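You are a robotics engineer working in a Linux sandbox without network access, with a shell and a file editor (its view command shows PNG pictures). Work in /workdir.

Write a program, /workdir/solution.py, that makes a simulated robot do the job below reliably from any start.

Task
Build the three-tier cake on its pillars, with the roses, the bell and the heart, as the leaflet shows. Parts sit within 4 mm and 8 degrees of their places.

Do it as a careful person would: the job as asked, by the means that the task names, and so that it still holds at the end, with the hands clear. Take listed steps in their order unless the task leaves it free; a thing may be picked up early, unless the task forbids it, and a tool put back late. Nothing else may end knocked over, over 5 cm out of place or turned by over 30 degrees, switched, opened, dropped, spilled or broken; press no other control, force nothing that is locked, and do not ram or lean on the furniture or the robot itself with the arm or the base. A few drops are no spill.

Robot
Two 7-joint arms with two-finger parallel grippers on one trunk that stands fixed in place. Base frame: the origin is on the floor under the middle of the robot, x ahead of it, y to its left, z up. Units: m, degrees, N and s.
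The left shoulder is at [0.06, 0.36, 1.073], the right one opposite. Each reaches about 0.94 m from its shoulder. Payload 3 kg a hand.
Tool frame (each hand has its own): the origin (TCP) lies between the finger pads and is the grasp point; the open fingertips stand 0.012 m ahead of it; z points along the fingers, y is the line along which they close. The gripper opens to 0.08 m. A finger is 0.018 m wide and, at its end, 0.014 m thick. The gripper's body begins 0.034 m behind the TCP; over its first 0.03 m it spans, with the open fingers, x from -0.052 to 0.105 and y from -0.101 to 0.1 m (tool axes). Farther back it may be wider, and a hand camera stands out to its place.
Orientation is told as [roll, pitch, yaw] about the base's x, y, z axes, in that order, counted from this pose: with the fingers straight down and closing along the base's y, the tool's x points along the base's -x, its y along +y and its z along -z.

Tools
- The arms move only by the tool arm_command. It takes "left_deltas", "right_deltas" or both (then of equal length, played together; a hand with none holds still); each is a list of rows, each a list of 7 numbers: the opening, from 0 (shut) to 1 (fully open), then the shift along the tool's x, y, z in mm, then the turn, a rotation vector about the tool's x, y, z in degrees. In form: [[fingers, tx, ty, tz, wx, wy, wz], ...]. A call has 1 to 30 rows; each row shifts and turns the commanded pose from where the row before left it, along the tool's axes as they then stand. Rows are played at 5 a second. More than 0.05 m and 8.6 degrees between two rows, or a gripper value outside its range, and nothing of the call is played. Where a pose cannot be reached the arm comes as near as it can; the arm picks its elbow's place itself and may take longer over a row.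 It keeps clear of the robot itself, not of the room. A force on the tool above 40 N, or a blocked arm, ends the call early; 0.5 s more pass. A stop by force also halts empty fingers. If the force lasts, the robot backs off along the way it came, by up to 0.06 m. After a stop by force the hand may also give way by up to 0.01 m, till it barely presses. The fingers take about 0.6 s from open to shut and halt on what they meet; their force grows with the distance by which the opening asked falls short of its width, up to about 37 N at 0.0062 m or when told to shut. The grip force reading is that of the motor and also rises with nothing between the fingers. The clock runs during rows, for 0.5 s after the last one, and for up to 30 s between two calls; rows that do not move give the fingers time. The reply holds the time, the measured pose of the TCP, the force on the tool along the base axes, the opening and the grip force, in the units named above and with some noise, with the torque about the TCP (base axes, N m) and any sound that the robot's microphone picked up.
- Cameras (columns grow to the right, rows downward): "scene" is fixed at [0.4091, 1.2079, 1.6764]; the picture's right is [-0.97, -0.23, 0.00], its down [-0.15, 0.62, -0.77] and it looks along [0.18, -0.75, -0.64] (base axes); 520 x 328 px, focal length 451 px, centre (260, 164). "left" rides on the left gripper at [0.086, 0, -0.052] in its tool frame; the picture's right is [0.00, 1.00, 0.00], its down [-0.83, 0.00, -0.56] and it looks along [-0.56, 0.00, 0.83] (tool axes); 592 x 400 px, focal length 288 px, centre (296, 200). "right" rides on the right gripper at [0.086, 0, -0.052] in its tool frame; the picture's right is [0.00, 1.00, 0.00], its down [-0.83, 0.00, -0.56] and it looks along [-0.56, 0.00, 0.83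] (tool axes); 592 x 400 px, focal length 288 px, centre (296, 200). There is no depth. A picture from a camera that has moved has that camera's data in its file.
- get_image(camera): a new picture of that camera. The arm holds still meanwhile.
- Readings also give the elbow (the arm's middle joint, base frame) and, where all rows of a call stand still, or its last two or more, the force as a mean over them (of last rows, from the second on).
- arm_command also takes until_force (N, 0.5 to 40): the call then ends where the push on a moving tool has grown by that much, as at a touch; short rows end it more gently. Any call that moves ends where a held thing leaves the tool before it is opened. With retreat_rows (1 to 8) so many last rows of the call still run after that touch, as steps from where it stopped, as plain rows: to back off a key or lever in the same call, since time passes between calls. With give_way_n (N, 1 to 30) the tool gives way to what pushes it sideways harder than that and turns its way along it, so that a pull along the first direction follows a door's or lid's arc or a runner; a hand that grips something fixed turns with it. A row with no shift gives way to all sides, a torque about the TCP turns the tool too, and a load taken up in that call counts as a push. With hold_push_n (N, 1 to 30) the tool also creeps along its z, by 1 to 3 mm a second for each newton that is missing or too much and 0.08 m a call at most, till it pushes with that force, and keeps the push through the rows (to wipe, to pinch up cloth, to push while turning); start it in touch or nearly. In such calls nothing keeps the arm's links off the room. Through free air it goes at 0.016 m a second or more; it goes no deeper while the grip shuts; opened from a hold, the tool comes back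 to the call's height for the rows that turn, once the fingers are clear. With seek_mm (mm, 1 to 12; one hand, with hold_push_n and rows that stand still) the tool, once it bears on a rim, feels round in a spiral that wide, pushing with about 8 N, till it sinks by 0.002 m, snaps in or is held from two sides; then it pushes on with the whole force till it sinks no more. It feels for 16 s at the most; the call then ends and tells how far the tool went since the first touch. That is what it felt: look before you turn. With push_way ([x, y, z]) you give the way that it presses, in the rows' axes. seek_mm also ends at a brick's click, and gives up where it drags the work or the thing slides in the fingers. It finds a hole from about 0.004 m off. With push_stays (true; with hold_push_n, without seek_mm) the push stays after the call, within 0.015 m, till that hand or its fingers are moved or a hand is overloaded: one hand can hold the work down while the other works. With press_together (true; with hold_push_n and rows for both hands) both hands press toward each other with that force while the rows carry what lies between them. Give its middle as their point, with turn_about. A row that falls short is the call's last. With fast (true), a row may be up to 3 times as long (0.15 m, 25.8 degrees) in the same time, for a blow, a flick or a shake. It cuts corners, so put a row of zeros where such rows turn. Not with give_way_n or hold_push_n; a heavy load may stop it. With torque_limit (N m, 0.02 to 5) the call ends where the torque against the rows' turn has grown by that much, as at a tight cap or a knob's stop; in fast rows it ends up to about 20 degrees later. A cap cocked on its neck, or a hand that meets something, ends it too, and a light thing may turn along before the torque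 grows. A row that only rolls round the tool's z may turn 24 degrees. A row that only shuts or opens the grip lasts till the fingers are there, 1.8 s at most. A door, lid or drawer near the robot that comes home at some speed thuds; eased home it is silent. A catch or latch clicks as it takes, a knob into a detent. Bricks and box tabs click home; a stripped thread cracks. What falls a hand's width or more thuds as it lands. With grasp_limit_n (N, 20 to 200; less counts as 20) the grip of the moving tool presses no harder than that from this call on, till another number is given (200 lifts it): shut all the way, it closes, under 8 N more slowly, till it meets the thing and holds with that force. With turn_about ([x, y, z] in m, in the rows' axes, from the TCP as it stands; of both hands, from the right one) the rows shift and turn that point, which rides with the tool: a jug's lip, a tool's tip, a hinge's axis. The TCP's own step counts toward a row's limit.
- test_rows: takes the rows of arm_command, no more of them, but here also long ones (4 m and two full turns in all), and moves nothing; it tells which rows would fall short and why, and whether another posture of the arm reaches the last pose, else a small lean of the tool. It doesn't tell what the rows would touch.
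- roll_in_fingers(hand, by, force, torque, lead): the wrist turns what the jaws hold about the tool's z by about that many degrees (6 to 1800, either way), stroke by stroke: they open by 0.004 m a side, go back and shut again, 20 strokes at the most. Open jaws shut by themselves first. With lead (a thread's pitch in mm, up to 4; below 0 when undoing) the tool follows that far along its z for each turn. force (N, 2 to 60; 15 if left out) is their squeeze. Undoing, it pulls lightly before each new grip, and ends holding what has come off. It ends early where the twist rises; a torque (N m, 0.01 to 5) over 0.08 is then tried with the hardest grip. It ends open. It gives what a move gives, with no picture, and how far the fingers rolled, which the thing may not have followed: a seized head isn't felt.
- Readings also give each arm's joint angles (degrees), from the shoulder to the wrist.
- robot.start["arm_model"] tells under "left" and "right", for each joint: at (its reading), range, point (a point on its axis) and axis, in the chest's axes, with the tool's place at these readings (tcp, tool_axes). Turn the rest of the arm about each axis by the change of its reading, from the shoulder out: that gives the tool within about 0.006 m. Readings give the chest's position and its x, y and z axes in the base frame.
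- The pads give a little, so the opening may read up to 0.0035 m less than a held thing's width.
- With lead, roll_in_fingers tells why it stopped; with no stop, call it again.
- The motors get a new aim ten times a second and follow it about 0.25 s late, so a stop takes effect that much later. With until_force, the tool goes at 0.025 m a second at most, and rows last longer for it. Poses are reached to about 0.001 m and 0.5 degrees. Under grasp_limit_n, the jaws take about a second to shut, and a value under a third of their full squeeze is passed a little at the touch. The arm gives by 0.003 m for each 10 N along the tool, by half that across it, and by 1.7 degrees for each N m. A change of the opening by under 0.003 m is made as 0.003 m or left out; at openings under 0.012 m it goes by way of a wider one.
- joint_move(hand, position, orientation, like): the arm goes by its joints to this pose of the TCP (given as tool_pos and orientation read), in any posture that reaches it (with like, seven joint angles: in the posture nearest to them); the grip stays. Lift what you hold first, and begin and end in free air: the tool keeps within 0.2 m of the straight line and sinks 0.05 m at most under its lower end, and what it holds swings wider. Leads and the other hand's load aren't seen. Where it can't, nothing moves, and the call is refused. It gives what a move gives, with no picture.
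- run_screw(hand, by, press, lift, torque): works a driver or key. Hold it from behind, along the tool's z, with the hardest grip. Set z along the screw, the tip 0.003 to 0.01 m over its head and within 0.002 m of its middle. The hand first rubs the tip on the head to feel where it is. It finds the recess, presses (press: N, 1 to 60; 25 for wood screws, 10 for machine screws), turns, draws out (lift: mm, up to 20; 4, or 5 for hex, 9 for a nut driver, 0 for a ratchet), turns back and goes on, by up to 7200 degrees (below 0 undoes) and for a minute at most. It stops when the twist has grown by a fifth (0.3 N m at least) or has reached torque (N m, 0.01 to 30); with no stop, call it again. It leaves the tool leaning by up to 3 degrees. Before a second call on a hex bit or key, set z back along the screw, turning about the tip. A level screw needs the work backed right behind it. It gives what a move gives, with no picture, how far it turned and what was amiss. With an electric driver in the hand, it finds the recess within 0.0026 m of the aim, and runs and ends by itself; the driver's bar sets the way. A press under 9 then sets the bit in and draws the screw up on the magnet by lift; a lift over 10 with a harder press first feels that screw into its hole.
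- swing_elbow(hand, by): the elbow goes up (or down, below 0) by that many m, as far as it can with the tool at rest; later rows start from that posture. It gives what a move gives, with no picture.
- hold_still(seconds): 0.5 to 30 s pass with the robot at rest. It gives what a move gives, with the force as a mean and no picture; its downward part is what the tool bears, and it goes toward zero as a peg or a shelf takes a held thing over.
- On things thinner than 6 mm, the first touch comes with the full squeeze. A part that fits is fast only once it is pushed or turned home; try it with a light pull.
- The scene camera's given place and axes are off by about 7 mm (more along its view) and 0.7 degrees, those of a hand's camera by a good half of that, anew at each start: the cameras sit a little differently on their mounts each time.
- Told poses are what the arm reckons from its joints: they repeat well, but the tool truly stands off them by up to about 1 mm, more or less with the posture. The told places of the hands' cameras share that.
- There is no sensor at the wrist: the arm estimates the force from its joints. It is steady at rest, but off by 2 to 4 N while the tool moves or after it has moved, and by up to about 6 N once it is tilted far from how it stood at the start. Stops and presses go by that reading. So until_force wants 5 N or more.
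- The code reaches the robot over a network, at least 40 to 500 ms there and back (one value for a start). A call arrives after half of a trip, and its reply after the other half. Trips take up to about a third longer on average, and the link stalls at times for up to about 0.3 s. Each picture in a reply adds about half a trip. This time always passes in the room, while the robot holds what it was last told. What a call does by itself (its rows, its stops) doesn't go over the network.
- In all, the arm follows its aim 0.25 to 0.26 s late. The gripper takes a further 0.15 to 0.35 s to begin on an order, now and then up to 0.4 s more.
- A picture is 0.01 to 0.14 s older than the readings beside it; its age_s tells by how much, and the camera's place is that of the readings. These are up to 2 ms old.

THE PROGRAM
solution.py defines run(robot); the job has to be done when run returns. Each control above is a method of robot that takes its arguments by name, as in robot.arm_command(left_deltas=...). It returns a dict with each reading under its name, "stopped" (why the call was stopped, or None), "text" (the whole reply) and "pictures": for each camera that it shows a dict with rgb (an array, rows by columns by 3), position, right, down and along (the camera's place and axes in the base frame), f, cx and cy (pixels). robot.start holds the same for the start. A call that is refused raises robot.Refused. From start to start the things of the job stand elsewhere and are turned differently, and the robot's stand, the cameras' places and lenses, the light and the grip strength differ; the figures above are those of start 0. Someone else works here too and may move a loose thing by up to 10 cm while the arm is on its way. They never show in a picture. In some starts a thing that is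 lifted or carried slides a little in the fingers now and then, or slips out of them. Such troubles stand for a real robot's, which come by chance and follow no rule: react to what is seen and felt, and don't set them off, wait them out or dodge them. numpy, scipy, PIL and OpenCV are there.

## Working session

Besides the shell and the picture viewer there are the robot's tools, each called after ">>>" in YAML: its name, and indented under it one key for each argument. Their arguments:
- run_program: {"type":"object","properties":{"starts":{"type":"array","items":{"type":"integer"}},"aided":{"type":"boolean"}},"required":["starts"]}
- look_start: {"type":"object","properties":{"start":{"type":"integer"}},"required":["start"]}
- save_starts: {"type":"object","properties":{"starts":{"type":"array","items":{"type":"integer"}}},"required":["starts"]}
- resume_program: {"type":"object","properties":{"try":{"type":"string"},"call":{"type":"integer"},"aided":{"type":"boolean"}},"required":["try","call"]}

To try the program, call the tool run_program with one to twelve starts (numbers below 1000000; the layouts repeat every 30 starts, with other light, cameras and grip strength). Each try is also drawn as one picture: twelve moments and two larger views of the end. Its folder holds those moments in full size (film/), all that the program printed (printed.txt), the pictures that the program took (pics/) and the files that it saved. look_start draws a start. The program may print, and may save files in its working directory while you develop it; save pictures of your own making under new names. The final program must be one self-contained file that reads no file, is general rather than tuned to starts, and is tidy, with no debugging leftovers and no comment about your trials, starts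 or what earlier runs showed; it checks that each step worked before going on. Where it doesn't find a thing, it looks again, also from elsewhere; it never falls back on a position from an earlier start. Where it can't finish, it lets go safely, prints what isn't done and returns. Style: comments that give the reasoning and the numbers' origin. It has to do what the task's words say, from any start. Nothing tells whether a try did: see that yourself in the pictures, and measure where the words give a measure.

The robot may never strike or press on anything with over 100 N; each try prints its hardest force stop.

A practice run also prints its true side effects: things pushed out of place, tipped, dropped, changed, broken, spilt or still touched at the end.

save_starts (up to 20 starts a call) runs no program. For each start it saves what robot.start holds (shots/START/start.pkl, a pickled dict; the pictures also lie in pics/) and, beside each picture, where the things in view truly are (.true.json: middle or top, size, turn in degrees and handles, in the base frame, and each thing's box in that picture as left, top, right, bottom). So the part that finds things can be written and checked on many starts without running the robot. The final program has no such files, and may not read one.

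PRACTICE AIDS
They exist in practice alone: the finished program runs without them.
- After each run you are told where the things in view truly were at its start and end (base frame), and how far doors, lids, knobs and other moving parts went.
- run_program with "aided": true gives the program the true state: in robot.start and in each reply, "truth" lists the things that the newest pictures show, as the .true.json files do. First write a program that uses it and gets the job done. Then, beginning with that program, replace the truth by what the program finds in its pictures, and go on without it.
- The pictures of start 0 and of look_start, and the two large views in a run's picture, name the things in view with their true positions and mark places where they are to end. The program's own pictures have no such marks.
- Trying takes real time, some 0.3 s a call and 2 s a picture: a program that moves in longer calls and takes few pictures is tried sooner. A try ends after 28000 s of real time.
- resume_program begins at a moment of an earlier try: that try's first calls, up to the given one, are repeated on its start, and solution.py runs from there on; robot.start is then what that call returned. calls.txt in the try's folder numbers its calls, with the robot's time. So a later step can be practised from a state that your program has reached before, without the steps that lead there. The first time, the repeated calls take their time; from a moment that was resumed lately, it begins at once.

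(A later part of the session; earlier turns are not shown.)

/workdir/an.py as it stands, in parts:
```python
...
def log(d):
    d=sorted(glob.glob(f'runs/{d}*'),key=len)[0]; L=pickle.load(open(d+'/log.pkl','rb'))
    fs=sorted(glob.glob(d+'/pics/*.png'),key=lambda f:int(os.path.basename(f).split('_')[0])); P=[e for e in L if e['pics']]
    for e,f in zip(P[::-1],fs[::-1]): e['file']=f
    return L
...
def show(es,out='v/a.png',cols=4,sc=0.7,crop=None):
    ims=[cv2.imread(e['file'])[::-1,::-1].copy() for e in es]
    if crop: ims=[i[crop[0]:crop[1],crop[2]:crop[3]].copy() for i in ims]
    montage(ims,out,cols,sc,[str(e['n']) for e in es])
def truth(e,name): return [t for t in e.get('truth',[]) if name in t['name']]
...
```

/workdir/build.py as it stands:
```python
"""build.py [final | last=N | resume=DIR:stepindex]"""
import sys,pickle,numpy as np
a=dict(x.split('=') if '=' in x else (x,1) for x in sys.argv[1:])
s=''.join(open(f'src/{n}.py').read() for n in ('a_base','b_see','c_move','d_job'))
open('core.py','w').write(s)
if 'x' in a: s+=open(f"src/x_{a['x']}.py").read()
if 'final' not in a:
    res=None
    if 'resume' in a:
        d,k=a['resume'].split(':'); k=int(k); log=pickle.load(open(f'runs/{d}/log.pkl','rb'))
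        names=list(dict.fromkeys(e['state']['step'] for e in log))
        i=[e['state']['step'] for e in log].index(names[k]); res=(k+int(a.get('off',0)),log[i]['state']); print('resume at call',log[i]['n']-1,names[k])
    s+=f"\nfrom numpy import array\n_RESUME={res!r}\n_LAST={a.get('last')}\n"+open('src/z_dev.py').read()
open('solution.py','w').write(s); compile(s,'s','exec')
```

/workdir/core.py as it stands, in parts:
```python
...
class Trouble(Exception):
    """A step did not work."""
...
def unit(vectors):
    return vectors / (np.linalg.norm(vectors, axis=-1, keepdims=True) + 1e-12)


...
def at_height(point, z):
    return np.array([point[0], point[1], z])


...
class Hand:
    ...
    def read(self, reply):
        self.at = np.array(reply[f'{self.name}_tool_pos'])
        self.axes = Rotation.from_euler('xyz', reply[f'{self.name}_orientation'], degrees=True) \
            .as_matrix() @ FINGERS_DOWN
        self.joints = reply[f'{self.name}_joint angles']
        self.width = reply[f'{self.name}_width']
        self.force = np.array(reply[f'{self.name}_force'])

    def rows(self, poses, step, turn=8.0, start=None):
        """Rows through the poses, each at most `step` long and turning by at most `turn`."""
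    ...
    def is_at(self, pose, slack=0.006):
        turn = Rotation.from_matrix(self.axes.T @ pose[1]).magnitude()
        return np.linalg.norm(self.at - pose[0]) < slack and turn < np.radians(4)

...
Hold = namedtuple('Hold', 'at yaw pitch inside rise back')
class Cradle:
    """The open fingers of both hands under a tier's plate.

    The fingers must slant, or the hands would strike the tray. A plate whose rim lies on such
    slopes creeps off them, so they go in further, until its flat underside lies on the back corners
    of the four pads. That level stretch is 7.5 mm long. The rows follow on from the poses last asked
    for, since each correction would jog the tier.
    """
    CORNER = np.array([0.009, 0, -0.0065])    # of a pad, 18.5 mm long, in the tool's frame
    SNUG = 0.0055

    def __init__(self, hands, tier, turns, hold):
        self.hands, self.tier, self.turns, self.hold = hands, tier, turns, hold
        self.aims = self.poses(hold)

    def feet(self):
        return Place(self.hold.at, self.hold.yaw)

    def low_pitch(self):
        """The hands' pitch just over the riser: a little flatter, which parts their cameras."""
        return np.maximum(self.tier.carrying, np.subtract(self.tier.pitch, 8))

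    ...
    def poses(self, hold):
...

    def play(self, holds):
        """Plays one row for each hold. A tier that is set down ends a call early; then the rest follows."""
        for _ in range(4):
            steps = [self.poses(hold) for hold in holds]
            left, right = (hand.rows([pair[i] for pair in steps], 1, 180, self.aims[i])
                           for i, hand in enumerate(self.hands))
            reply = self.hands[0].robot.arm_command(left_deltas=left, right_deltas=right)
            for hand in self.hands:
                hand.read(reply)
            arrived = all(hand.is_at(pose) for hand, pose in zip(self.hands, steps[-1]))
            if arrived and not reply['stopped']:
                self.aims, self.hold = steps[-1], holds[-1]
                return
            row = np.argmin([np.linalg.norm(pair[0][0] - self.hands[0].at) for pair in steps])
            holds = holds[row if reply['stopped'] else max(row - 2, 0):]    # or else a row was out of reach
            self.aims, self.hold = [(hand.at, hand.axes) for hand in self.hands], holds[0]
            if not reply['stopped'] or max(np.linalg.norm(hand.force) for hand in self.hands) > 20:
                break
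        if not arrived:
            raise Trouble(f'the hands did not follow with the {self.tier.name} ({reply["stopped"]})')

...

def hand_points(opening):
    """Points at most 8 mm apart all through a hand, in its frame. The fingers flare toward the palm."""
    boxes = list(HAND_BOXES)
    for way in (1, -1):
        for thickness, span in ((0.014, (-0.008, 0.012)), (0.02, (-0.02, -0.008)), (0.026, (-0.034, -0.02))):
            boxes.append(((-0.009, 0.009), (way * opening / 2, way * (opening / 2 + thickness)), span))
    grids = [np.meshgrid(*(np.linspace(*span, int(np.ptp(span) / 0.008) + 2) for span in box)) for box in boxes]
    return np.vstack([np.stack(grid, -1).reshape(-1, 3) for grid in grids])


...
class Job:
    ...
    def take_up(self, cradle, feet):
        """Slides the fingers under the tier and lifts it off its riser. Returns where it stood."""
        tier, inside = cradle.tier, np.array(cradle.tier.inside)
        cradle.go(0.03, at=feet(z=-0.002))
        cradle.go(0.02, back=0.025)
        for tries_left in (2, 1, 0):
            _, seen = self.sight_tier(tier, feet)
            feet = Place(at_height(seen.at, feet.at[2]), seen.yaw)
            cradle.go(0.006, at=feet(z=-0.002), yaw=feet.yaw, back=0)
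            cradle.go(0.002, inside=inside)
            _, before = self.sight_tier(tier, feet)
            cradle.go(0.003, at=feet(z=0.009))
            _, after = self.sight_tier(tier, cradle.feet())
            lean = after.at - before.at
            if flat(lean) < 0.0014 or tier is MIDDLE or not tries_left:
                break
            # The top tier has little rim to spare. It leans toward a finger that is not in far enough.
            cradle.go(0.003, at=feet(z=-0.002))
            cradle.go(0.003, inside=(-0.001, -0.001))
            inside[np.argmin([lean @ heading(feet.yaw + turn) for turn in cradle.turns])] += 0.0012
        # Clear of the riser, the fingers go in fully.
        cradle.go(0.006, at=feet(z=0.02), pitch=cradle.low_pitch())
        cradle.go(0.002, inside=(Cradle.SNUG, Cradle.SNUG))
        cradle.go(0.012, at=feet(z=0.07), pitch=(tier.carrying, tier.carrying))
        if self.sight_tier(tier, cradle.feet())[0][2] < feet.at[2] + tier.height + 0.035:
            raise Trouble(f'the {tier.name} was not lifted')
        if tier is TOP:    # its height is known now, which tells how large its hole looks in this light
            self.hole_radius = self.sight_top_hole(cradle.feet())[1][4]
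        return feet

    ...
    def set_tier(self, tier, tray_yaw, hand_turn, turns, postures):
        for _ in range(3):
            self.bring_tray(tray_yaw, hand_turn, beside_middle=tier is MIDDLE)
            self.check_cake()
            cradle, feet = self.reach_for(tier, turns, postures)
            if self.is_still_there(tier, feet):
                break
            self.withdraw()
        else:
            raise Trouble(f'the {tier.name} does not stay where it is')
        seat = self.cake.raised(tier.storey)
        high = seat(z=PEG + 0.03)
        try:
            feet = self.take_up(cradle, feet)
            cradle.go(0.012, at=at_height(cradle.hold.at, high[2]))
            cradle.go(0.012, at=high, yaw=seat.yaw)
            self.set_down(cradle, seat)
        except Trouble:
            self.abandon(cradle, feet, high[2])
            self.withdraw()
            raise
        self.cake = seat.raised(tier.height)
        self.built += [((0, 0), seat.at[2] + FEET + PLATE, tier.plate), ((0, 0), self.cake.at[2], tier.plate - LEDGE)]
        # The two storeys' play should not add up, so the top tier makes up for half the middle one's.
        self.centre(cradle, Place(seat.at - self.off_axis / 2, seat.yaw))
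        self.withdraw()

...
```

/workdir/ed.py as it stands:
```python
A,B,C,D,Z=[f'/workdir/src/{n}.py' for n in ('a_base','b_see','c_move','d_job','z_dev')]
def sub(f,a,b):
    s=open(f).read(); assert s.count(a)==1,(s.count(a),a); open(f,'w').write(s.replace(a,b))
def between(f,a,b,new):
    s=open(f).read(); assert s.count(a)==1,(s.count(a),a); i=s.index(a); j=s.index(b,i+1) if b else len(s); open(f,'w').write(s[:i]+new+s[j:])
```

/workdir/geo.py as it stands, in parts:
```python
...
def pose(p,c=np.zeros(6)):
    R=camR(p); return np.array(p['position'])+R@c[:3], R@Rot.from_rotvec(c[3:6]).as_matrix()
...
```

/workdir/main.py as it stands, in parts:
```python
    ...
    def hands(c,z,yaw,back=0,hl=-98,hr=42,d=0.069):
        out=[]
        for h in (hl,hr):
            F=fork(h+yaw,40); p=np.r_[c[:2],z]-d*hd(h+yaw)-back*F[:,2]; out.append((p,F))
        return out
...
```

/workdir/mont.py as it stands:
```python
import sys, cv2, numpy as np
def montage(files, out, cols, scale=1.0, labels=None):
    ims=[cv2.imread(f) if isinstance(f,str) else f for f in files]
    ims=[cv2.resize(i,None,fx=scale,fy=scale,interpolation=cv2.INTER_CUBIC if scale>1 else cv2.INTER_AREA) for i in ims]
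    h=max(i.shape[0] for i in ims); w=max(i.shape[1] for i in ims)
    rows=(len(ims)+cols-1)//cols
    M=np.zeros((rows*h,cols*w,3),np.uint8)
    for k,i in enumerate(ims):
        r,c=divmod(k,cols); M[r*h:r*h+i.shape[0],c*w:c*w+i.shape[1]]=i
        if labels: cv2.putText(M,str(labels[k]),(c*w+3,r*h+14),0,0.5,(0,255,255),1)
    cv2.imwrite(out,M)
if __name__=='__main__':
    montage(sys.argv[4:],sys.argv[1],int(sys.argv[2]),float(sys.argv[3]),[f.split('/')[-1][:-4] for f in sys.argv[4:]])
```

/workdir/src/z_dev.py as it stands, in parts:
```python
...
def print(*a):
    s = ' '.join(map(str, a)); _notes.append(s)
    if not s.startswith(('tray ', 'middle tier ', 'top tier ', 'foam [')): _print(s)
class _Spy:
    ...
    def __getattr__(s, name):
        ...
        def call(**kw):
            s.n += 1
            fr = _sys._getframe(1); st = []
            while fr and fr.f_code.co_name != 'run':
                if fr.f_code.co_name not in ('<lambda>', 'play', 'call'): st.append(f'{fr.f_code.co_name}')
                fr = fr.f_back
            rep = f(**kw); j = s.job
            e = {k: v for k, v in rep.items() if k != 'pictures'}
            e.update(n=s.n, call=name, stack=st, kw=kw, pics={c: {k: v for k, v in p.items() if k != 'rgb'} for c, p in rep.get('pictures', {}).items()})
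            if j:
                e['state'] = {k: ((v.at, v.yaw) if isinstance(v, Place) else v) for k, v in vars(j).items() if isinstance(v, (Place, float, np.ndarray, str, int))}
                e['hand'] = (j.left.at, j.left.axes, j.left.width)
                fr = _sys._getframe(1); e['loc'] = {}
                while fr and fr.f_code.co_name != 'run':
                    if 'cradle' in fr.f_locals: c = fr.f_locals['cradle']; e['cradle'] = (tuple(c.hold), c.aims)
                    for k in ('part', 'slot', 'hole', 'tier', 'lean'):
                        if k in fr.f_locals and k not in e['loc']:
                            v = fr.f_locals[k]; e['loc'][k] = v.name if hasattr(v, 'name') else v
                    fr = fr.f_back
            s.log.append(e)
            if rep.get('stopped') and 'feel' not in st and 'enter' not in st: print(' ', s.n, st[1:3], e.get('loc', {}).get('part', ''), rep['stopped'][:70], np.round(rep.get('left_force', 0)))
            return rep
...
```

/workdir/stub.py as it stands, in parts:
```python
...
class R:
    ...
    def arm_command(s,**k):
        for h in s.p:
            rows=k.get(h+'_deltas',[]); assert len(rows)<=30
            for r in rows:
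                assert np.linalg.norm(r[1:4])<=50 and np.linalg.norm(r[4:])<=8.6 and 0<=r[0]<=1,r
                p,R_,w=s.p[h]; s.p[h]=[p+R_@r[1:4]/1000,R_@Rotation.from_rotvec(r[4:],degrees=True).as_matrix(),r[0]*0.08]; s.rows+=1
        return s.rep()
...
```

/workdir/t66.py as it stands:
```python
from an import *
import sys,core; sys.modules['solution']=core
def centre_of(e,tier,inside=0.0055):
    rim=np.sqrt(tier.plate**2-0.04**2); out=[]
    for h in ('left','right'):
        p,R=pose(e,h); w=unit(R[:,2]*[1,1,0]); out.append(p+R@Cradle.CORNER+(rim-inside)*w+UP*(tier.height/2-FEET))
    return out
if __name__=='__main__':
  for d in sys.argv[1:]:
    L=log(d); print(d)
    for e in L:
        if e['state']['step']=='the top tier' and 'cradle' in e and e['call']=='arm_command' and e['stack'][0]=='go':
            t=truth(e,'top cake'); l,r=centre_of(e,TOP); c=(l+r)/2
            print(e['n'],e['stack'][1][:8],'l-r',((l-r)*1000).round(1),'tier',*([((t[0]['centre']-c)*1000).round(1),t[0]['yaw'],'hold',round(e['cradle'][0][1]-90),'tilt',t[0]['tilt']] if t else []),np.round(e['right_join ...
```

```bash
cd /workdir && python3 t67.py 'runs/0[3-6]*' 2>&1 | grep ' t[0-9]' | cut -c1-150 | tail -40; echo; python3 t67.py 'runs/0[56]0*' 2>&1 | cut -c1-100
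```

```text
032/0     | 4.5  1.4 t1 | 3.9  1.3 t1 |-0.0  1.6 t1 | 1.7  1.0 t2 |66.9  9.0 t0 |249.8 33.8 t0  hole  0.9 -2.4 n5 yaw 0
032/12    | 3.9  1.1 t1 | 3.2  0.8 t1 |-1.1  1.3 t1 | 1.6  1.8 t1 | 1.4  1.7 t1 | 2.0  1.2 t1 | 1.7  1.8 t1  hole  1.4 -2.2 n41 yaw 5
033/0     | 4.0  1.8 t0 | 3.2  1.9 t0 |-0.9  1.8 t1 | 2.0  1.6 t2 | 1.6  1.5 t0 |265.8 36.0 t0  hole  0.2 -2.3 n5 yaw 0
033/10    | 4.0  0.4 t1 | 3.3  0.4 t0 |-1.0 -0.0 t1 | 1.3  0.8 t2 | 1.4  0.2 t1 |266.0 34.6 t0  hole  1.8 -2.3 n5 yaw 0
033/14    | 4.5  1.5 t1 | 3.0  1.3 t1 |-0.1  1.8 t2 | 1.0  2.5 t2 | 2.5  5.7 t2 |267.0 33.4 t0  hole  4.2 -1.3 n5 yaw 4
033/16    | 3.7  0.7 t0 | 2.7  0.7 t0 |-0.8  1.3 t1 | 1.1  1.9 t1 | 1.6  1.9 t1 |265.8 35.2 t0  hole  1.9 -1.3 n5 yaw 1
033/19    | 3.6  1.2 t1 | 4.0 -0.1 t1 |-0.1  1.3 t1 | 1.1  1.5 t2 | 2.0  0.6 t1 |265.9 36.4 t0  hole  1.4 -0.5 n5 yaw -1
033/25    | 4.5  1.1 t0 | 3.3  0.3 t0 | 0.5  0.6 t0 | 1.9 -0.0 t1 | 1.3  1.3 t1 |265.1 35.1 t0  hole  1.3  2.0 n5 yaw -2
033/3     | 4.1 -0.2 t1 | 4.1 -0.1 t1 | 0.6 -0.5 t1 | 2.0  0.0 t2 | 1.2 -0.2 t2 |266.0 36.0 t0  hole -1.1 -1.0 n7 yaw -0
036/34    | 4.3  0.6 t1 | 4.0  0.4 t1 | 0.1  0.3 t1 | 1.8  0.1 t1 | 1.7  0.7 t0 | 1.7  1.4 t0 | 1.8  1.1 t0  hole  1.6  0.4 n5 yaw -2
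036/36    | 4.2  1.4 t0 | 3.5  1.3 t0 |-0.1  1.7 t0 | 1.7  2.1 t1 | 2.2  1.3 t0 | 2.9  1.0 t0 | 3.2  1.5 t0  hole  1.0  1.9 n5 yaw -1
036/37    | 4.4  1.0 t0 | 3.1  1.9 t0 |-0.5  2.0 t1 | 2.0  1.5 t1 | 1.3  1.7 t0 | 2.0  0.7 t0 | 2.1  0.8 t1  hole  1.5 -0.3 n5 yaw 1
036/39    | 4.0  1.1 t1 | 3.4  1.4 t1 |-0.8  1.2 t1 | 0.8  1.6 t2 | 1.6  0.7 t1 | 2.0  0.7 t2 | 1.6  0.5 t1  hole  1.1 -2.2 n5 yaw 1
036/41    | 4.0  0.6 t2 | 3.0  1.1 t1 |-0.6  1.8 t1 | 1.3  1.6 t2 | 2.2  0.8 t1 | 2.3  1.2 t1 | 2.4  1.0 t1  hole  1.3 -2.1 n5 yaw 0
036/43    | 4.3  0.2 t1 | 3.4  0.8 t1 | 0.4  0.3 t1 | 1.5  0.6 t1 | 1.4  0.9 t1 | 1.4  0.8 t1 | 1.5  0.6 t1  hole  1.4 -1.5 n6 yaw -0
036/45    | 4.0  1.3 t2 | 2.1  1.9 t1 |-0.4  1.2 t1 | 1.5  1.7 t2 | 0.9  1.4 t1 | 1.2  1.8 t1 | 1.0  1.4 t1  hole  2.5 -2.0 n5 yaw 0
036/47    | 4.4  0.3 t1 | 2.8  1.5 t1 |-0.3  1.2 t1 | 1.6  2.0 t1 | 1.6  1.3 t1 | 1.4  0.9 t1 | 1.4  1.2 t1  hole  1.6 -2.0 n5 yaw 0
038/31    | 4.3  0.1 t1 | 3.6  0.3 t1 |-0.1  0.7 t1 | 1.2  0.8 t1 | 1.1  1.2 t1 | 2.0  0.6 t1 | 1.2  0.9 t1  hole  1.3 -2.5 n5 yaw -0
038/32    | 4.0  0.9 t0 | 3.3  1.7 t0 |-0.6  2.3 t0 | 0.8  2.0 t1 | 0.4  2.0 t1 | 1.6  1.5 t0 | 1.7  1.2 t0  hole  1.2  1.3 n6 yaw -2
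038/38    | 3.2 -0.1 t0 | 2.7  0.3 t0 | 0.0 -0.0 t1 | 1.4 -0.1 t1 | 1.4  0.3 t1 | 1.5  1.6 t0 | 1.3  0.8 t0  hole  1.1  0.0 n6 yaw 1
038/48    | 4.3  0.7 t0 | 3.2 -0.3 t1 |-0.2  0.2 t0 | 1.3 -0.1 t1 | 1.6  0.4 t0 | 2.0 -1.2 t1 | 1.7 -2.2 t1  hole -0.3  1.6 n5 yaw -2
038/51    | 4.3  0.7 t1 | 3.4  1.4 t1 |-0.3  1.6 t1 | 1.3  1.9 t1 | 1.0  1.6 t2 | 1.7  1.2 t0 | 1.9  1.5 t0  hole  1.0 -0.3 n5 yaw 1
038/52    | 4.0  1.3 t1 | 3.4  1.9 t0 |-0.3  1.7 t0 | 1.8  1.9 t1 | 1.9  1.8 t1 | 2.2  2.3 t1 | 2.1  2.2 t1  hole  1.8  2.2 n6 yaw -3
038/53    | 4.2  1.4 t1 | 3.4  1.3 t1 |-0.2  1.0 t1 | 1.8  1.5 t1 | 1.8  1.1 t1 | 1.8  1.0 t1 | 1.8  1.9 t1  hole  1.2 -1.9 n5 yaw 0
038/54    | 3.4  0.6 t0 | 3.6 -0.4 t0 |-0.7  0.5 t0 | 1.6  0.9 t1 | 1.5 -0.1 t1 | 2.9  0.8 t0 | 2.5  0.3 t0  hole  0.2  1.3 n5 yaw -2
038/56    | 4.1 -0.0 t1 | 2.9  0.1 t0 | 0.1  0.7 t0 | 1.9  0.8 t1 | 1.9  1.0 t1 | 1.3  1.0 t1 | 2.2  1.3 t1  hole  1.8  0.4 n5 yaw -2
038/57    | 4.3  0.8 t1 | 3.0  0.5 t1 |-0.6  0.8 t1 | 1.9  1.2 t2 | 1.2  1.1 t1 | 1.7  1.6 t2 | 1.3  1.2 t2  hole  2.4 -1.9 n5 yaw 1
038/58    | 3.7  0.3 t1 | 2.3  0.5 t1 |-0.6  0.9 t0 | 1.5  0.3 t1 | 0.9  1.5 t1 | 1.5  0.3 t1 | 1.5  0.6 t1  hole -0.6 -2.0 n6 yaw 0
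038/59    | 4.1  0.6 t1 | 3.3  0.6 t1 |-0.5  0.8 t1 | 1.9  0.9 t2 | 1.4  1.3 t1 | 2.1  0.9 t1 | 2.3  1.0 t1  hole  1.6 -1.6 n5 yaw 0
046/3     | 4.1  1.4 t1 | 3.2  1.1 t0 |-0.3  0.8 t0 | 1.7  0.9 t1 | 1.5  1.5 t1 | 0.9  0.9 t1 | 1.3  1.1 t1  hole  0.0  0.0 n4 yaw -1
048/10    | 2.7  0.8 t1 | 1.7  0.4 t0 | 0.2 -0.3 t0 | 2.2 -0.6 t1 | 2.1  0.1 t0 | 1.5 -0.1 t0 | 1.7 -0.0 t0  hole -0.0 -1.7 n6 yaw -1
048/14    | 4.7  0.4 t1 | 3.4  2.0 t1 | 0.4  1.8 t2 | 1.0  2.3 t2 | 1.5  1.8 t1 | 2.3  1.7 t1 | 2.4  1.3 t1  hole  1.1 -1.5 n5 yaw 3
062/102   | 5.4  1.5 t1 | 5.6  1.4 t0 | 2.1  2.3 t1 | 2.5  2.0 t1 | 3.4  2.3 t1 | 3.1  3.3 t2 | 3.0  3.4 t1  hole  3.2  1.1 n6 yaw -2
062/99    | 3.8  0.7 t0 | 3.0  0.9 t0 |-0.8  1.3 t0 | 1.5  1.4 t1 | 2.3  0.7 t0 | 2.3  1.5 t1 | 2.3  1.3 t1  hole  1.1  2.6 n7 yaw -2

050/84    | 4.0 | 2.6 |-0.2 | 1.3 | 1.4 | 1.7 | 1.4  hole  0.6 -1.9 n5
050/85    | 4.7 | 3.6 | 0.4 | 2.2 | 2.7 | 2.6 | 2.5  hole  0.8  1.1 n7
050/86    | 4.4 | 4.0 | 0.4 | 1.5 | 1.0 | 1.9 | 2.0  hole  2.2 -2.3 n6
050/87    | 3.8 | 3.4 | 0.0 | 1.2 | 1.7 | 0.8 | 1.2  hole -0.6 -0.3 n5
050/88    | 4.5 | 3.7 | 0.2 | 2.2 | 1.8 | 2.1 | 2.2  hole  2.5  0.8 n5
050/89    | 4.3 | 3.4 |-0.1 | 1.7 | 1.8 | 2.2 | 2.2  hole  1.8  0.1 n5
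050/90    | 3.9 | 3.0 |-0.4 | 1.4 | 0.6 | 1.8 | 2.0  hole -0.4 -1.4 n5
050/91    | 3.8 | 2.3 |-0.6 | 1.5 | 2.1 | 2.3 | 2.2  hole -1.0 -1.1 n5
050/92    | 3.8 | 4.0 | 0.4 | 1.0 | 0.8 | 1.7 | 1.8  hole  2.4 -1.4 n5
050/93    | 3.8 | 2.4 |-0.4 | 1.8 | 1.7 | 1.2 | 1.8  hole  2.4 -0.7 n5
050/94    | 4.3 | 3.5 | 0.6 | 1.6 | 1.7 | 1.9 | 2.1  hole  1.4 -1.1 n6
050/95    | 4.3 | 3.3 |-0.3 | 2.0 | 1.3 | 1.7 | 1.6  hole  4.0  1.1 n5
```

```bash
cd /workdir && python3 t67.py 'runs/0[46]*' mid 2>&1 | grep ' t[0-9]' | cut -c1-150 | tail -8; python3 t67.py 'runs/038*' mid 2>&1 | grep ' t[0-9]' | cut -c1-150 | tail -6; ls runs/062_start102 runs/062_start102/pics | head -12; python3 - <<'E'
from an import *
L=log('062_start102')
es=[e for e in L if e['pics'] and e['state']['step']=='the top tier' and 'cradle' in e]
print([(e['n'],e['stack'][2:4]) for e in es])
show(es[:12],cols=4,sc=0.7)
E
```

```text
047/12    | 1.1  0.9 t0 | 0.3  0.4 t0 | 0.3  0.4 t0 |-0.3 -0.3 t0 |-0.1 -0.4 t0 |-0.0 -0.4 t0 | 0.1 -0.3 t0  hole -0.1  0.1 n5 yaw -2
047/19    | 0.9  0.3 t0 | 0.9  0.4 t0 | 0.2  0.1 t0 | 0.1  0.1 t1 |-0.0  0.4 t0 |-0.1 -0.1 t0 |-0.0 -0.4 t0  hole -0.8 -0.2 n6 yaw 0
048/10    | 1.0  0.6 t0 | 1.1 -0.2 t0 |-0.2 -0.3 t0 |-0.2 -0.4 t0 |-0.5  0.9 t0 |-0.5  1.0 t0 |-0.5  1.0 t0  hole  0.9  0.3 n6 yaw -1
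048/14    | 1.8  1.1 t0 | 1.3  1.1 t0 | 1.2  1.2 t0 | 0.2  0.8 t0 | 0.3 -0.1 t0 | 0.9  1.0 t0 | 0.5  0.7 t0  hole  0.6  0.5 n5 yaw 0
048/19    | 0.9  0.5 t0 | 0.9  0.8 t0 | 0.3  0.9 t0 |-0.6  0.0 t0 | 0.1  0.5 t0 | 0.2  0.5 t0 | 0.0  0.0 t0  hole  0.2 -0.2 n5 yaw 1
049/16    | 2.1 -0.3 t0 | 1.6  0.1 t0 | 1.5  0.2 t0 |-0.3  0.6 t0 | 0.3  0.8 t0 |-0.0  0.5 t0 | 0.0  0.1 t1  hole  0.8  0.1 n5 yaw 2
062/102   | 0.9  1.1 t0 | 0.2  0.0 t0 |-0.3  1.0 t1 |-0.2  0.8 t0 | 0.3  0.4 t0 |-0.3  0.8 t0 |-0.3  0.6 t0  hole  1.0 -0.8 n5 yaw 0
062/99    | 0.4  0.1 t0 | 1.0  0.3 t0 | 0.5 -0.1 t0 | 0.0  0.3 t1 | 0.1 -0.1 t0 | 0.3  0.1 t0 | 0.1  0.0 t0  hole  0.9  0.5 n5 yaw 0
038/53    | 0.8 -0.1 t0 | 0.2  0.5 t0 | 0.3  0.4 t0 |-0.3  0.9 t0 | 0.1  0.4 t0 |-0.1  0.7 t0 | 0.3  0.5 t0  hole  0.5  0.4 n5 yaw -2
038/54    | 0.9  1.0 t0 | 0.7  0.0 t1 | 0.7  0.1 t0 | 0.2 -0.0 t1 | 0.1 -0.9 t1 | 0.3 -0.2 t1 | 0.3 -0.3 t0  hole  0.0  0.0 n4 yaw 0
038/56    | 1.4  0.1 t0 | 0.8 -0.1 t0 | 0.2 -0.2 t0 |-0.0  0.1 t0 |-0.1 -0.4 t0 |-0.1 -0.7 t0 |-0.1 -0.5 t0  hole -0.7 -0.5 n5 yaw 0
038/57    | 0.8 -0.2 t0 | 0.7 -0.3 t0 | 0.6 -0.1 t0 |-0.2 -0.1 t0 |-0.2 -0.1 t0 |-0.4  0.4 t0 |-0.1  0.4 t0  hole  0.0  0.0 n4 yaw 1
038/58    | 1.1  0.6 t0 | 1.1  0.7 t0 | 0.9  0.9 t0 |-0.3  0.7 t0 |-0.6  0.3 t0 |-0.4  0.3 t0 |-0.5  0.2 t1  hole  0.0  0.0 n4 yaw 0
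038/59    | 0.5 -0.0 t0 | 0.9  0.7 t0 | 0.8  0.9 t0 |-0.0 -0.0 t1 | 0.0 -0.1 t0 | 0.0 -0.4 t0 | 0.1 -0.4 t0  hole  0.7 -0.8 n5 yaw 5
runs/062_start102:
calls.txt
film
film.png
log.pkl
notes.txt
pics
printed.txt
solution.py

runs/062_start102/pics:
000_left.json
[(418, ['sight_tier', 'is_still_there']), (421, ['sight_tier', 'take_up']), (424, ['sight_tier', 'take_up']), (426, ['sight_tier', 'take_up']), (430, ['sight_tier', 'take_up']), (431, ['take_up', 'set_tier']), (436, ['sight_tier', 'set_down']), (438, ['sight_tier', 'set_down']), (440, ['sight_tier', 'set_down']), (444, ['sight_tier', 'set_down']), (447, ['sight_tier', 'centre'])]
```

View /workdir/v/a.png

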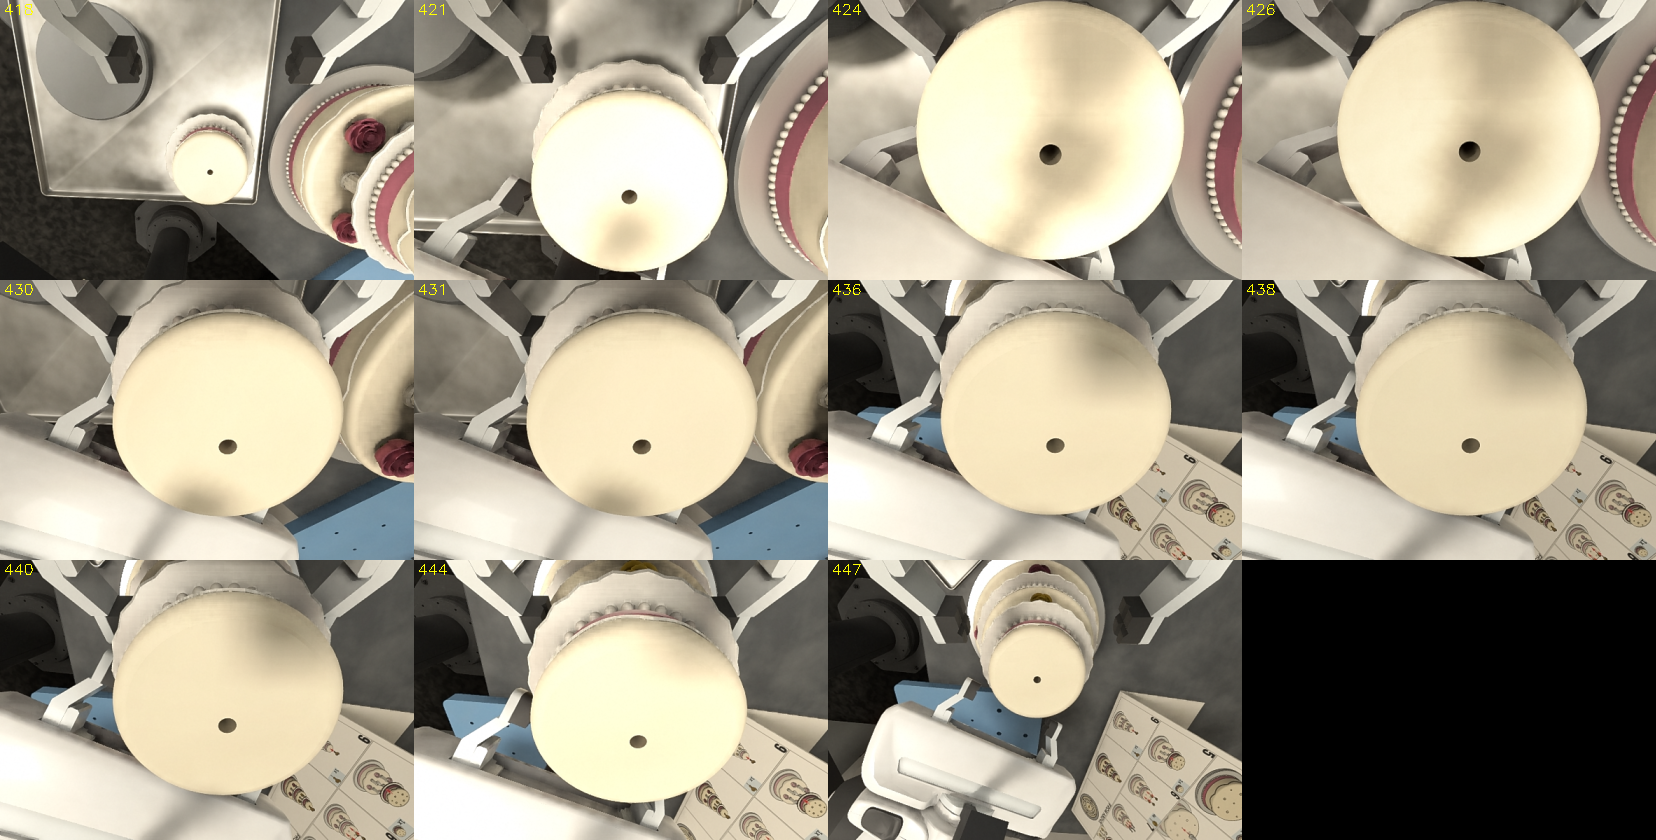

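```bash
cd /workdir && cat > t68.py <<'E'
from t66 import *
for d in sys.argv[1:]:
    L=log(d); print(d)
    for e,f in zip(L,L[1:]):
        if e['state']['step']=='the top tier' and 'cradle' in e and 'cradle' in f and e['call']=='arm_command' and e['stack'][0]=='go' and e['stack'][1] not in('centre',):
            o=''
            for h,a in zip(('left','right'),f['cradle'][1]):
                p,R=pose(e,h); w=unit(R[:,2]*[1,1,0]); F=np.array([w,np.cross(UP,w),UP])
                o+=f" {h[0]} {(F@(p-a[0])*1000).round(1)} {(F@Rotation.from_matrix(R@a[1].T).as_rotvec(degrees=True)).round(1)} F{np.round(F@e[h+'_force']).astype(int)}"
            l,r=centre_of(e,TOP); wl,wr=[unit(pose(e,h)[1][:,2]*[1,1,0]) for h in('left','right')]; op=unit(wl+wr); ac=unit(wr-wl); t=truth(e,'top cake')
            print(e['n'],e['stack'][1][:7],' '.join(o.split()),f"gap {(l-r)@ac*1000:.1f}",(f"off {(t[0]['centre']-(l+r)/2)@op*1000:.1f} z {(t[0]['centre']-(l+r)/2)[2]*1000:.1f}" if t else ''))
E
python3 t68.py 062_start102 062_start99 048_start14 | awk 'NR<16 || /take_up/' | cut -c1-170
```

```text
062_start102
419 take_up l [0. 0.2 0.7] [-0.1 -0. -0.1] F[0 0 0] r [0.5 0.2 0.3] [-0.1 -0.1 -0.2] F[ 0 1 -1] gap 123.1 off 15.6 z -54.7
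420 take_up l [ 0.3 -0.1 -0.3] [-0.1 0.1 -0.1] F[ 0 1 -1] r [0.5 0. 0.5] [-0.1 -0.1 -0.2] F[-1 0 0] gap 46.5 off 5.4 z -16.1
422 take_up l [-0.2 -0.4 0.4] [-0.1 0.1 -0.1] F[0 1 0] r [ 0. -0.5 -0.2] [-0.1 -0. -0.2] F[-1 1 -1] gap 12.7 off 0.7 z 1.2
423 take_up l [0. 0. 0.4] [-0.1 -0. 0. ] F[-2 2 -1] r [-1.3 -0.9 1.1] [-0. 0. 0.1] F[-1 1 -1] gap 5.3 off 0.8 z 0.6
425 take_up l [ 0.4 -0.2 -0.4] [-0.2 -0. -0.1] F[ 0 0 -1] r [-1.5 -2.3 1. ] [-0.1 -0. -0.1] F[-1 0 -3] gap 5.4 off 1.5 z 0.0
427 take_up l [-0.1 -0.6 0.1] [ 0.1 0.2 -0. ] F[ 0 -2 -2] r [-1.3 -1.8 0.8] [-0.1 -0.1 0. ] F[ 0 1 -4] gap 5.6 off 1.4 z -0.1
428 take_up l [-0.1 -0.4 0.2] [ 0.1 0.2 -0.1] F[ 0 -1 -1] r [-1.8 -1.8 1.2] [-0. -0.1 0.1] F[-1 1 -2] gap 2.1 off 2.3 z -0.3
429 take_up l [-0.3 -0.1 0.1] [ 0. 0.2 -0.2] F[-1 -1 -4] r [-1.8 -2.3 1.7] [-0.2 -0. 0.1] F[-1 2 -2] gap 2.5 off 2.0 z 0.4
432 set_tie l [-0.4 -0.3 0.2] [ 0.1 0.2 -0.1] F[-1 0 -3] r [-2.5 -1.9 1.3] [-0.2 -0. 0. ] F[-3 0 -3] gap 3.2 off 2.4 z -0.3
433 set_tie l [-0. 0. -0.4] [ 0. 0. -0.2] F[-1 -2 -4] r [-3.1 -1. 1.3] [ 0. -0.5 -0.3] F[ 0 2 -2] gap 3.4 off 2.3 z -0.0
434 set_tie l [-0.4 -0.3 -0.7] [-0. -0.2 0.1] F[-1 0 -1] r [-3. 0.5 1.8] [-0.3 0.1 -0.2] F[ 0 2 -3] gap 3.1 off 3.3 z -0.1
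435 set_dow l [-0.2 -0.6 0.4] [ 0. -0.2 0.1] F[-2 1 0] r [-3.1 0.4 2.1] [-0.2 0.1 -0.3] F[ 1 2 -1] gap 3.0 off 3.4 z -0.8
437 set_dow l [-0.6 -0.9 -0.1] [-0. -0.2 0.1] F[-2 1 -2] r [-3.3 0. 2.4] [-0.3 0.1 -0.3] F[ 2 1 -2] gap 3.6 off 3.3 z -0.7
439 set_dow l [-0.8 -0.4 0. ] [ 0. -0.2 0.1] F[-2 0 -2] r [-3.4 0.6 2. ] [-0.2 0.1 -0.3] F[ 1 1 -2] gap 3.9 off 3.7 z -0.6
425 take_up l [-0.5 -0.2 0.2] [ 0.1 -0. 0.2] F[ 1 -2 0] r [ 0.1 -0.1 -0.1] [0.1 0.1 0.1] F[1 2 1] gap 123.9 off 15.9 z -53.3
426 take_up l [ 0.2 0.4 -0. ] [ 0.1 -0. 0.1] F[0 0 0] r [-0.1 -0.6 -0.2] [0. 0.1 0. ] F[-2 1 0] gap 47.4 off 5.1 z -15.0
428 take_up l [-0.4 -0.3 -0. ] [ 0.1 -0. 0.2] F[ 1 -1 1] r [ 0. -0.2 -0.5] [0.1 0.1 0.2] F[-2 1 0] gap 12.9 off 0.6 z 2.5
429 take_up l [-0. -0.8 0.6] [ 0.1 -0.3 0.1] F[-3 -2 -1] r [-0.1 0.3 -0.2] [ 0.2 -0.2 0. ] F[-4 -1 0] gap 3.9 off 0.8 z 2.1
431 take_up l [-0. -0.1 0.3] [ 0.1 -0.4 0.2] F[ 0 0 -1] r [ 0.3 -0.2 -0.4] [ 0.3 -0.3 0.1] F[-3 0 -1] gap 3.8 off 0.7 z 0.3
433 take_up l [ 1. -0.2 0.1] [ 0.1 -0.1 -0.1] F[ 3 -1 0] r [-0.3 0.1 -0.6] [0. 0.4 0.2] F[ 1 0 -1] gap 3.0 off 0.9 z 0.5
434 take_up l [0.3 0.2 0.1] [ 0.1 -0.1 -0.1] F[-1 1 1] r [ 0.6 -0.3 -0.9] [0. 0.4 0.1] F[ 1 0 -1] gap -0.8 off 1.3 z 0.7
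435 take_up l [-0.5 -0.1 0.7] [-0.4 -0. -0.3] F[-1 0 1] r [-1.2 0.4 -0.7] [-0. -0.1 0.4] F[-3 2 -2] gap 1.5 off 1.4 z 1.3
1141 take_up l [-0.3 0.1 0. ] [0.2 0.2 0.2] F[1 1 0] r [ 0.2 0. -0.2] [-0.1 -0.1 0. ] F[ 3 -1 3] gap 123.7 off 16.4 z -53.6
1142 take_up l [ 0.2 0.4 -0.3] [0.3 0.2 0.3] F[-1 0 0] r [ 0.1 -0. 0.5] [-0.1 -0. -0.1] F[ 2 -4 4] gap 47.1 off 5.9 z -15.6
1144 take_up l [0. 0.2 0. ] [0.2 0.2 0.2] F[ 0 1 -1] r [-0.5 -0. 0.2] [-0.1 -0. 0. ] F[ 0 -2 4] gap 13.1 off 1.6 z 1.7
1145 take_up l [-0.7 -0.3 0.3] [0.2 0.1 0.3] F[-2 1 -1] r [-0.6 -0.1 -0.1] [-0. -0.2 0.1] F[ 0 -1 4] gap 5.1 off 0.7 z 1.7
1147 take_up l [-0.6 0.4 -0.3] [ 0.1 -0.2 -0.2] F[ 0 1 -3] r [-0.1 -0.3 -0.8] [-0. -0.2 -0. ] F[-1 -1 0] gap 4.7 off 0.4 z -0.6
1149 take_up l [0.6 0.4 0.1] [-0.1 0.2 0.1] F[ 1 1 -2] r [-0. -0. -0.8] [ 0. 0.1 -0. ] F[ 1 -1 3] gap 3.4 off 2.0 z 0.2
1150 take_up l [-0.2 0.1 0.6] [-0.1 0.2 0. ] F[ 1 0 -1] r [-0.1 -0.6 -0.7] [ 0. 0.1 -0. ] F[2 0 3] gap 0.4 off 1.8 z -0.1
1151 take_up l [-0.7 -0. 1. ] [-0.1 0.2 -0.4] F[-2 1 -1] r [-0.5 -0.2 -1.2] [0.1 0.2 0.2] F[-1 -4 1] gap 1.0 off 2.3 z -0.1
```

```bash
cd /workdir && python3 - <<'E'
from ed import *
sub(C,'''    of the four pads. That level stretch is 7.5 mm long. The rows follow on from the poses last asked
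    for, since each correction would jog the tier.
    """
    CORNER = np.array([0.009, 0, -0.0065])    # of a pad, 18.5 mm long, in the tool's frame
    SNUG = 0.0055
''','''    of the four pads. That level stretch is 7.5 mm long. The rows follow on from the poses last asked
    for, since a correction within one row would jog the tier.
    """
    CORNER = np.array([0.009, 0, -0.0065])    # of a pad, 18.5 mm long, in the tool's frame
    SNUG = 0.006
''')
between(C,'    def play(self, holds):','def hand_points','''    def send(self, left, right):
        """Plays rows for both hands. Returns why they were stopped, or None."""
        reply = self.hands[0].robot.arm_command(left_deltas=left, right_deltas=right)
        for hand in self.hands:
            hand.read(reply)
        return reply['stopped']

    def play(self, holds):
        """Plays one row for each hold. A tier that is set down ends a call early; then the rest follows."""
        for _ in range(4):
            steps = [self.poses(hold) for hold in holds]
            stopped = self.send(*(hand.rows([pair[i] for pair in steps], 1, 180, self.aims[i])
                                  for i, hand in enumerate(self.hands)))
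            arrived = all(hand.is_at(pose) for hand, pose in zip(self.hands, steps[-1]))
            if arrived and not stopped:
                self.aims, self.hold = steps[-1], holds[-1]
                return
            row = np.argmin([np.linalg.norm(pair[0][0] - self.hands[0].at) for pair in steps])
            holds = holds[row if stopped else max(row - 2, 0):]    # or else a row was out of reach
            self.aims, self.hold = [(hand.at, hand.axes) for hand in self.hands], holds[0]
            if not stopped or max(np.linalg.norm(hand.force) for hand in self.hands) > 20:
                break
        if not arrived:
            raise Trouble(f'the hands did not follow with the {self.tier.name} ({stopped})')

    def trim(self):
        """Eases both hands onto their aims. An arm lags by up to 1 mm, and what it falls short by in an
        awkward posture stays lost. With the hands 3 mm too far apart, the top tier can slide off the pads."""
        self.send(*(hand.rows([(hand.at + share * (aim[0] - hand.at), hand.axes) for share in (0.15, 0.5, 0.85, 1)], 1)
                    for hand, aim in zip(self.hands, self.aims)))

    def go(self, step, trim=False, **changes):
        """Changes the hold. Each call gathers and loses speed softly; its longest row is `step`."""
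        start, goal = self.hold, self.hold._replace(**changes)
        length = max(np.linalg.norm(there[0] - here[0] - 0.2 * share * (there[1] - here[1])[:, 2])
                     for there, here in zip(self.poses(goal), self.poses(start)) for share in (0, 1))
        count = int(np.pi / 2 * length / step) + 2    # the way of the fingers, or of the wrists
        calls = -(-count // 30)
        for call in range(calls):
            shares = (call + (1 - np.cos(np.linspace(0, np.pi, -(-count // calls) + 1)[1:])) / 2) / calls
            self.play([Hold(*(a + share * np.subtract(b, a) for a, b in zip(start, goal))) for share in shares])
            if trim:
                self.trim()
        self.hold = goal


''')
sub(D,"            cradle.go(0.002, inside=inside)\n","            cradle.go(0.002, trim=True, inside=inside)\n")
sub(D,'''        cradle.go(0.006, at=feet(z=0.02), pitch=cradle.low_pitch())
        cradle.go(0.002, inside=(Cradle.SNUG, Cradle.SNUG))
        cradle.go(0.012, at=feet(z=0.07), pitch=(tier.carrying, tier.carrying))
''','''        cradle.go(0.006, trim=True, at=feet(z=0.02), pitch=cradle.low_pitch())
        cradle.go(0.002, inside=(Cradle.SNUG, Cradle.SNUG))
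        cradle.go(0.012, trim=True, at=feet(z=0.07), pitch=(tier.carrying, tier.carrying))
''')
sub(D,'''            cradle.go(0.012, at=at_height(cradle.hold.at, high[2]))
            cradle.go(0.012, at=high, yaw=seat.yaw)
''','''            cradle.go(0.012, trim=True, at=at_height(cradle.hold.at, high[2]))
            cradle.go(0.012, trim=True, at=high, yaw=seat.yaw)
''')
E
sed -i "s/and e\['stack'\]\[0\]=='go' and e\['stack'\]\[1\] not in('centre',)/and 'go' in e['stack'] and 'centre' not in e['stack']/; s/e\['stack'\]\[1\]\[:7\]/e['stack'][-5][:5] if 0 else '.'.join(x[:5] for x in e['stack'][:3])/" t68.py
sed -i "s/'play', 'call')/'play', 'call', 'send')/" src/z_dev.py
python3 build.py resume=062_start102:8 last=1
```

```text
resume at call 398 the top tier
```

>>> resume_program:
  try: "062_start102"
  call: 398
  aided: true

```text
start 102: the program ran to its end; ended at 794 s after 63 calls; force stops 0; side effects: none; picture: runs/064_start102/film.png
truly, at the start (base frame, m): bottom cake tier middle [0.727, 0.225, 0.773], turned -86.0 degrees; middle cake tier middle [0.647, 0.594, 0.794], turned -87.0 degrees; top cake tier middle [0.787, 0.501, 0.792], turned -87.0 degrees; large sugar rose middle [0.606, 0.021, 0.766], turned -89.0 degrees; small sugar rose middle [0.663, 0.022, 0.764], turned -89.0 degrees; short pillar middle [0.779, 0.024, 0.78], turned -89.0 degrees; long pillar middle [0.839, 0.025, 0.789], turned -89.0 degrees; large sugar rose middle [0.607, -0.041, 0.766], turned -89.0 degrees; small sugar rose middle [0.664, -0.04, 0.764], turned -89.0 degrees; short pillar middle [0.78, -0.038, 0.78], turned -89.0 degrees; long pillar middle [0.84, -0.037, 0.789], turned -89.0 degrees; large sugar rose middle [0.608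, -0.103, 0.766], turned -89.0 degrees; small sugar rose middle [0.665, -0.102, 0.764], turned -89.0 degrees; short pillar middle [0.781, -0.1, 0.78], turned -89.0 degrees; long pillar middle [0.841, -0.099, 0.789], turned -89.0 degrees; large sugar rose middle [0.609, -0.165, 0.766], turned -89.0 degrees
truly, at the end (base frame, m): bottom cake tier middle [0.727, 0.225, 0.773], turned -86.0 degrees; middle cake tier middle [0.728, 0.226, 0.868], turned -86.0 degrees; top cake tier middle [0.728, 0.226, 0.949], turned -85.0 degrees; long pillar middle [0.76, 0.263, 0.802], turned -87.0 degrees; large sugar rose middle [0.722, 0.297, 0.806], turned -84.0 degrees; small sugar rose middle [0.725, 0.273, 0.893], turned -86.0 degrees; short pillar middle [0.703, 0.247, 0.895], turned -87.0 degrees; long pillar middle [0.688, 0.259, 0.802], turned -86.0 degrees; large sugar rose middle [0.655, 0.221, 0.806], turned -86.0 degrees; small sugar rose middle [0.681, 0.222, 0.893], turned -86.0 degrees; short pillar middle [0.749, 0.251, 0.895], turned -85.0 degrees; heart topper middle [0.615, -0.105, 0.78], turned -89.0 degrees; tier tray middle [0.577, 0.466, 0.754], turned -137.0 degrees; decoration board middle [0.612, -0.042, 0.75], turned -89.0 degrees
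The cake is built.
calls 63
```

```bash
cd /workdir && ls runs | tail -3 && diff -rq src src_060; python3 t68.py 064_start102 | cut -c1-175
```

```text
062_start99
063_start102
064_start102
Files src/c_move.py and src_060/c_move.py differ
Files src/d_job.py and src_060/d_job.py differ
Files src/z_dev.py and src_060/z_dev.py differ
064_start102
21 go.take_.set_t l [ 0.2 -0.1 0.2] [-0.1 0.2 -0.1] F[-1 1 0] r [-0.2 0.1 -0.3] [-0.1 -0.2 0. ] F[0 1 0] gap 123.5 off 16.3 z -54.1
22 go.take_.set_t l [ 0. -0.4 0.4] [-0.2 0.2 -0.1] F[-1 1 1] r [0.1 0.2 0.3] [-0.1 -0.1 -0.1] F[-1 -1 -2] gap 46.9 off 6.2 z -16.4
24 go.take_.set_t l [-0.1 0.3 0.7] [-0.2 0.2 -0.1] F[-1 0 -2] r [ 0.5 -0. -0.3] [-0. -0.1 0. ] F[-1 0 -2] gap 12.2 off 1.4 z 1.1
25 go.take_.set_t l [-0.2 0. 0.7] [-0.1 -0.1 -0.2] F[ 0 0 -1] r [-0.3 -0. -0.6] [ 0.1 -0.4 0. ] F[-2 1 -2] gap 4.4 off 1.0 z 1.3
26 trim.go.take_ l [-0.3 -0.2 0.5] [-0.1 -0.2 0. ] F[-2 1 0] r [-0.1 0. 0.2] [-0. -0.3 0. ] F[-1 0 -2] gap 4.3 off 1.0 z 1.0
28 go.take_.set_t l [-0.1 0.1 0.1] [-0.1 -0.2 -0.1] F[-3 0 -2] r [ 0.1 -0.1 -0.6] [ 0.2 -0.6 0. ] F[-1 0 -2] gap 4.1 off 1.7 z -0.4
30 go.take_.set_t l [ 0.1 -0.3 -0. ] [0.1 0.2 0.2] F[ 0 -1 -2] r [-0.3 0. -0. ] [ 0. -0.4 0. ] F[-1 2 -3] gap 4.0 off 1.3 z 0.4
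31 trim.go.take_ l [ 0.2 -0.2 -0. ] [0.1 0.2 0.1] F[-1 -1 -2] r [-0.3 0. -0. ] [ 0. -0.4 0. ] F[-1 2 -3] gap 4.0 off 1.3 z 0.4
32 go.take_.set_t l [ 0.2 -0.1 -0. ] [0.1 0.2 0.1] F[-1 0 -2] r [-0.7 -0.2 -0.5] [-0. -0.4 0.1] F[-2 1 -2] gap -0.5 off 1.5 z -0.4
33 go.take_.set_t l [-0.9 0.3 1.2] [ 0. -0.1 -0.3] F[-3 -1 -1] r [-2.2 -0.3 -0.2] [-0.3 -0.6 0.5] F[-5 -2 -4] gap 2.2 off 1.7 z -0.2
34 trim.go.take_ l [-1.6 -0.1 0.3] [ 0. -0.1 -0.6] F[-7 -2 -1] r [-1. 0.2 -0.6] [-0.3 -0.5 0.9] F[-9 -4 -4] gap 1.4 off 1.9 z 0.5
37 go.set_t.set_t l [-0.9 -0.4 -0.8] [-0.1 -0.1 -0.5] F[-6 0 -1] r [-1.8 0.3 -1.6] [-0.3 -0.4 0.7] F[-7 -1 -6] gap 1.4 off 1.5 z 0.6
38 trim.go.set_t l [-1.2 -0.4 0.7] [-0.1 -0.1 -0.7] F[-10 1 -1] r [-0.9 0.8 0.1] [-0.3 -0.4 1. ] F[-9 -2 -6] gap 0.7 off 2.3 z 0.0
39 go.set_t.set_t l [-1.9 0.2 1.5] [-0.3 -0. -0.8] F[-10 2 0] r [0.5 0.2 0.9] [-0.4 -0.3 0.9] F[-9 2 -6] gap 0.2 off 1.7 z 0.2
40 trim.go.set_t l [-1. 0.2 0.4] [-0.3 -0. -0.8] F[-11 3 1] r [-0. -0.4 -0.1] [-0.5 -0.2 1. ] F[-9 4 -5] gap -0.0 off 1.9 z 0.3
41 go.set_t.set_t l [ 0.5 -1.6 -2.1] [-0.2 0.1 -0.2] F[-6 3 -1] r [-1.5 -1.4 1.9] [-0.1 -0.2 0.3] F[-5 0 -2] gap -0.1 off 0.7 z 0.5
42 trim.go.set_t l [-0. -0.6 -1.4] [-0. 0.2 -0.3] F[-6 2 -5] r [-0.3 -1.8 2.2] [ 0.1 -0.4 0.2] F[-5 0 1] gap -0.3 off 0.8 z 0.0
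43 go.set_d.set_t l [-0.2 -0.7 -1. ] [-0. 0.2 -0.4] F[-7 1 -3] r [ 0.1 -1.5 2.5] [ 0.1 -0.5 0.2] F[-5 -2 3] gap -0.6 off 0.9 z 0.7
45 go.set_d.set_t l [-0.3 -0.5 -1.2] [-0. 0.2 -0.4] F[-7 2 -4] r [ 0.2 -1.3 2.3] [ 0.2 -0.5 0.2] F[-4 -1 1] gap -0.7 off 1.5 z -0.1
47 go.set_d.set_t l [-0.2 -0.7 -1.1] [-0. 0.2 -0.4] F[-6 0 -5] r [ 0. -1.4 2.5] [ 0.1 -0.4 0. ] F[-4 -2 2] gap -0.6 off 1.5 z 0.8
48 go.set_d.set_t l [-0.7 -0.2 1.4] [-0.4 0.1 -0.4] F[-8 1 0] r [ 0.3 -1.9 0.3] [-0.2 -0.2 0.2] F[-6 -1 -3] gap -0.3 off 1.0 z 0.5
49 go.set_d.set_t l [ 3.1 -1.3 0.6] [-0.2 0.1 -0.1] F[-2 -1 0] r [ 2.6 -0.5 -0.4] [-0.3 -0.2 0. ] F[ 2 1 -2] gap 17.5 off 2.7 z -1.8
```

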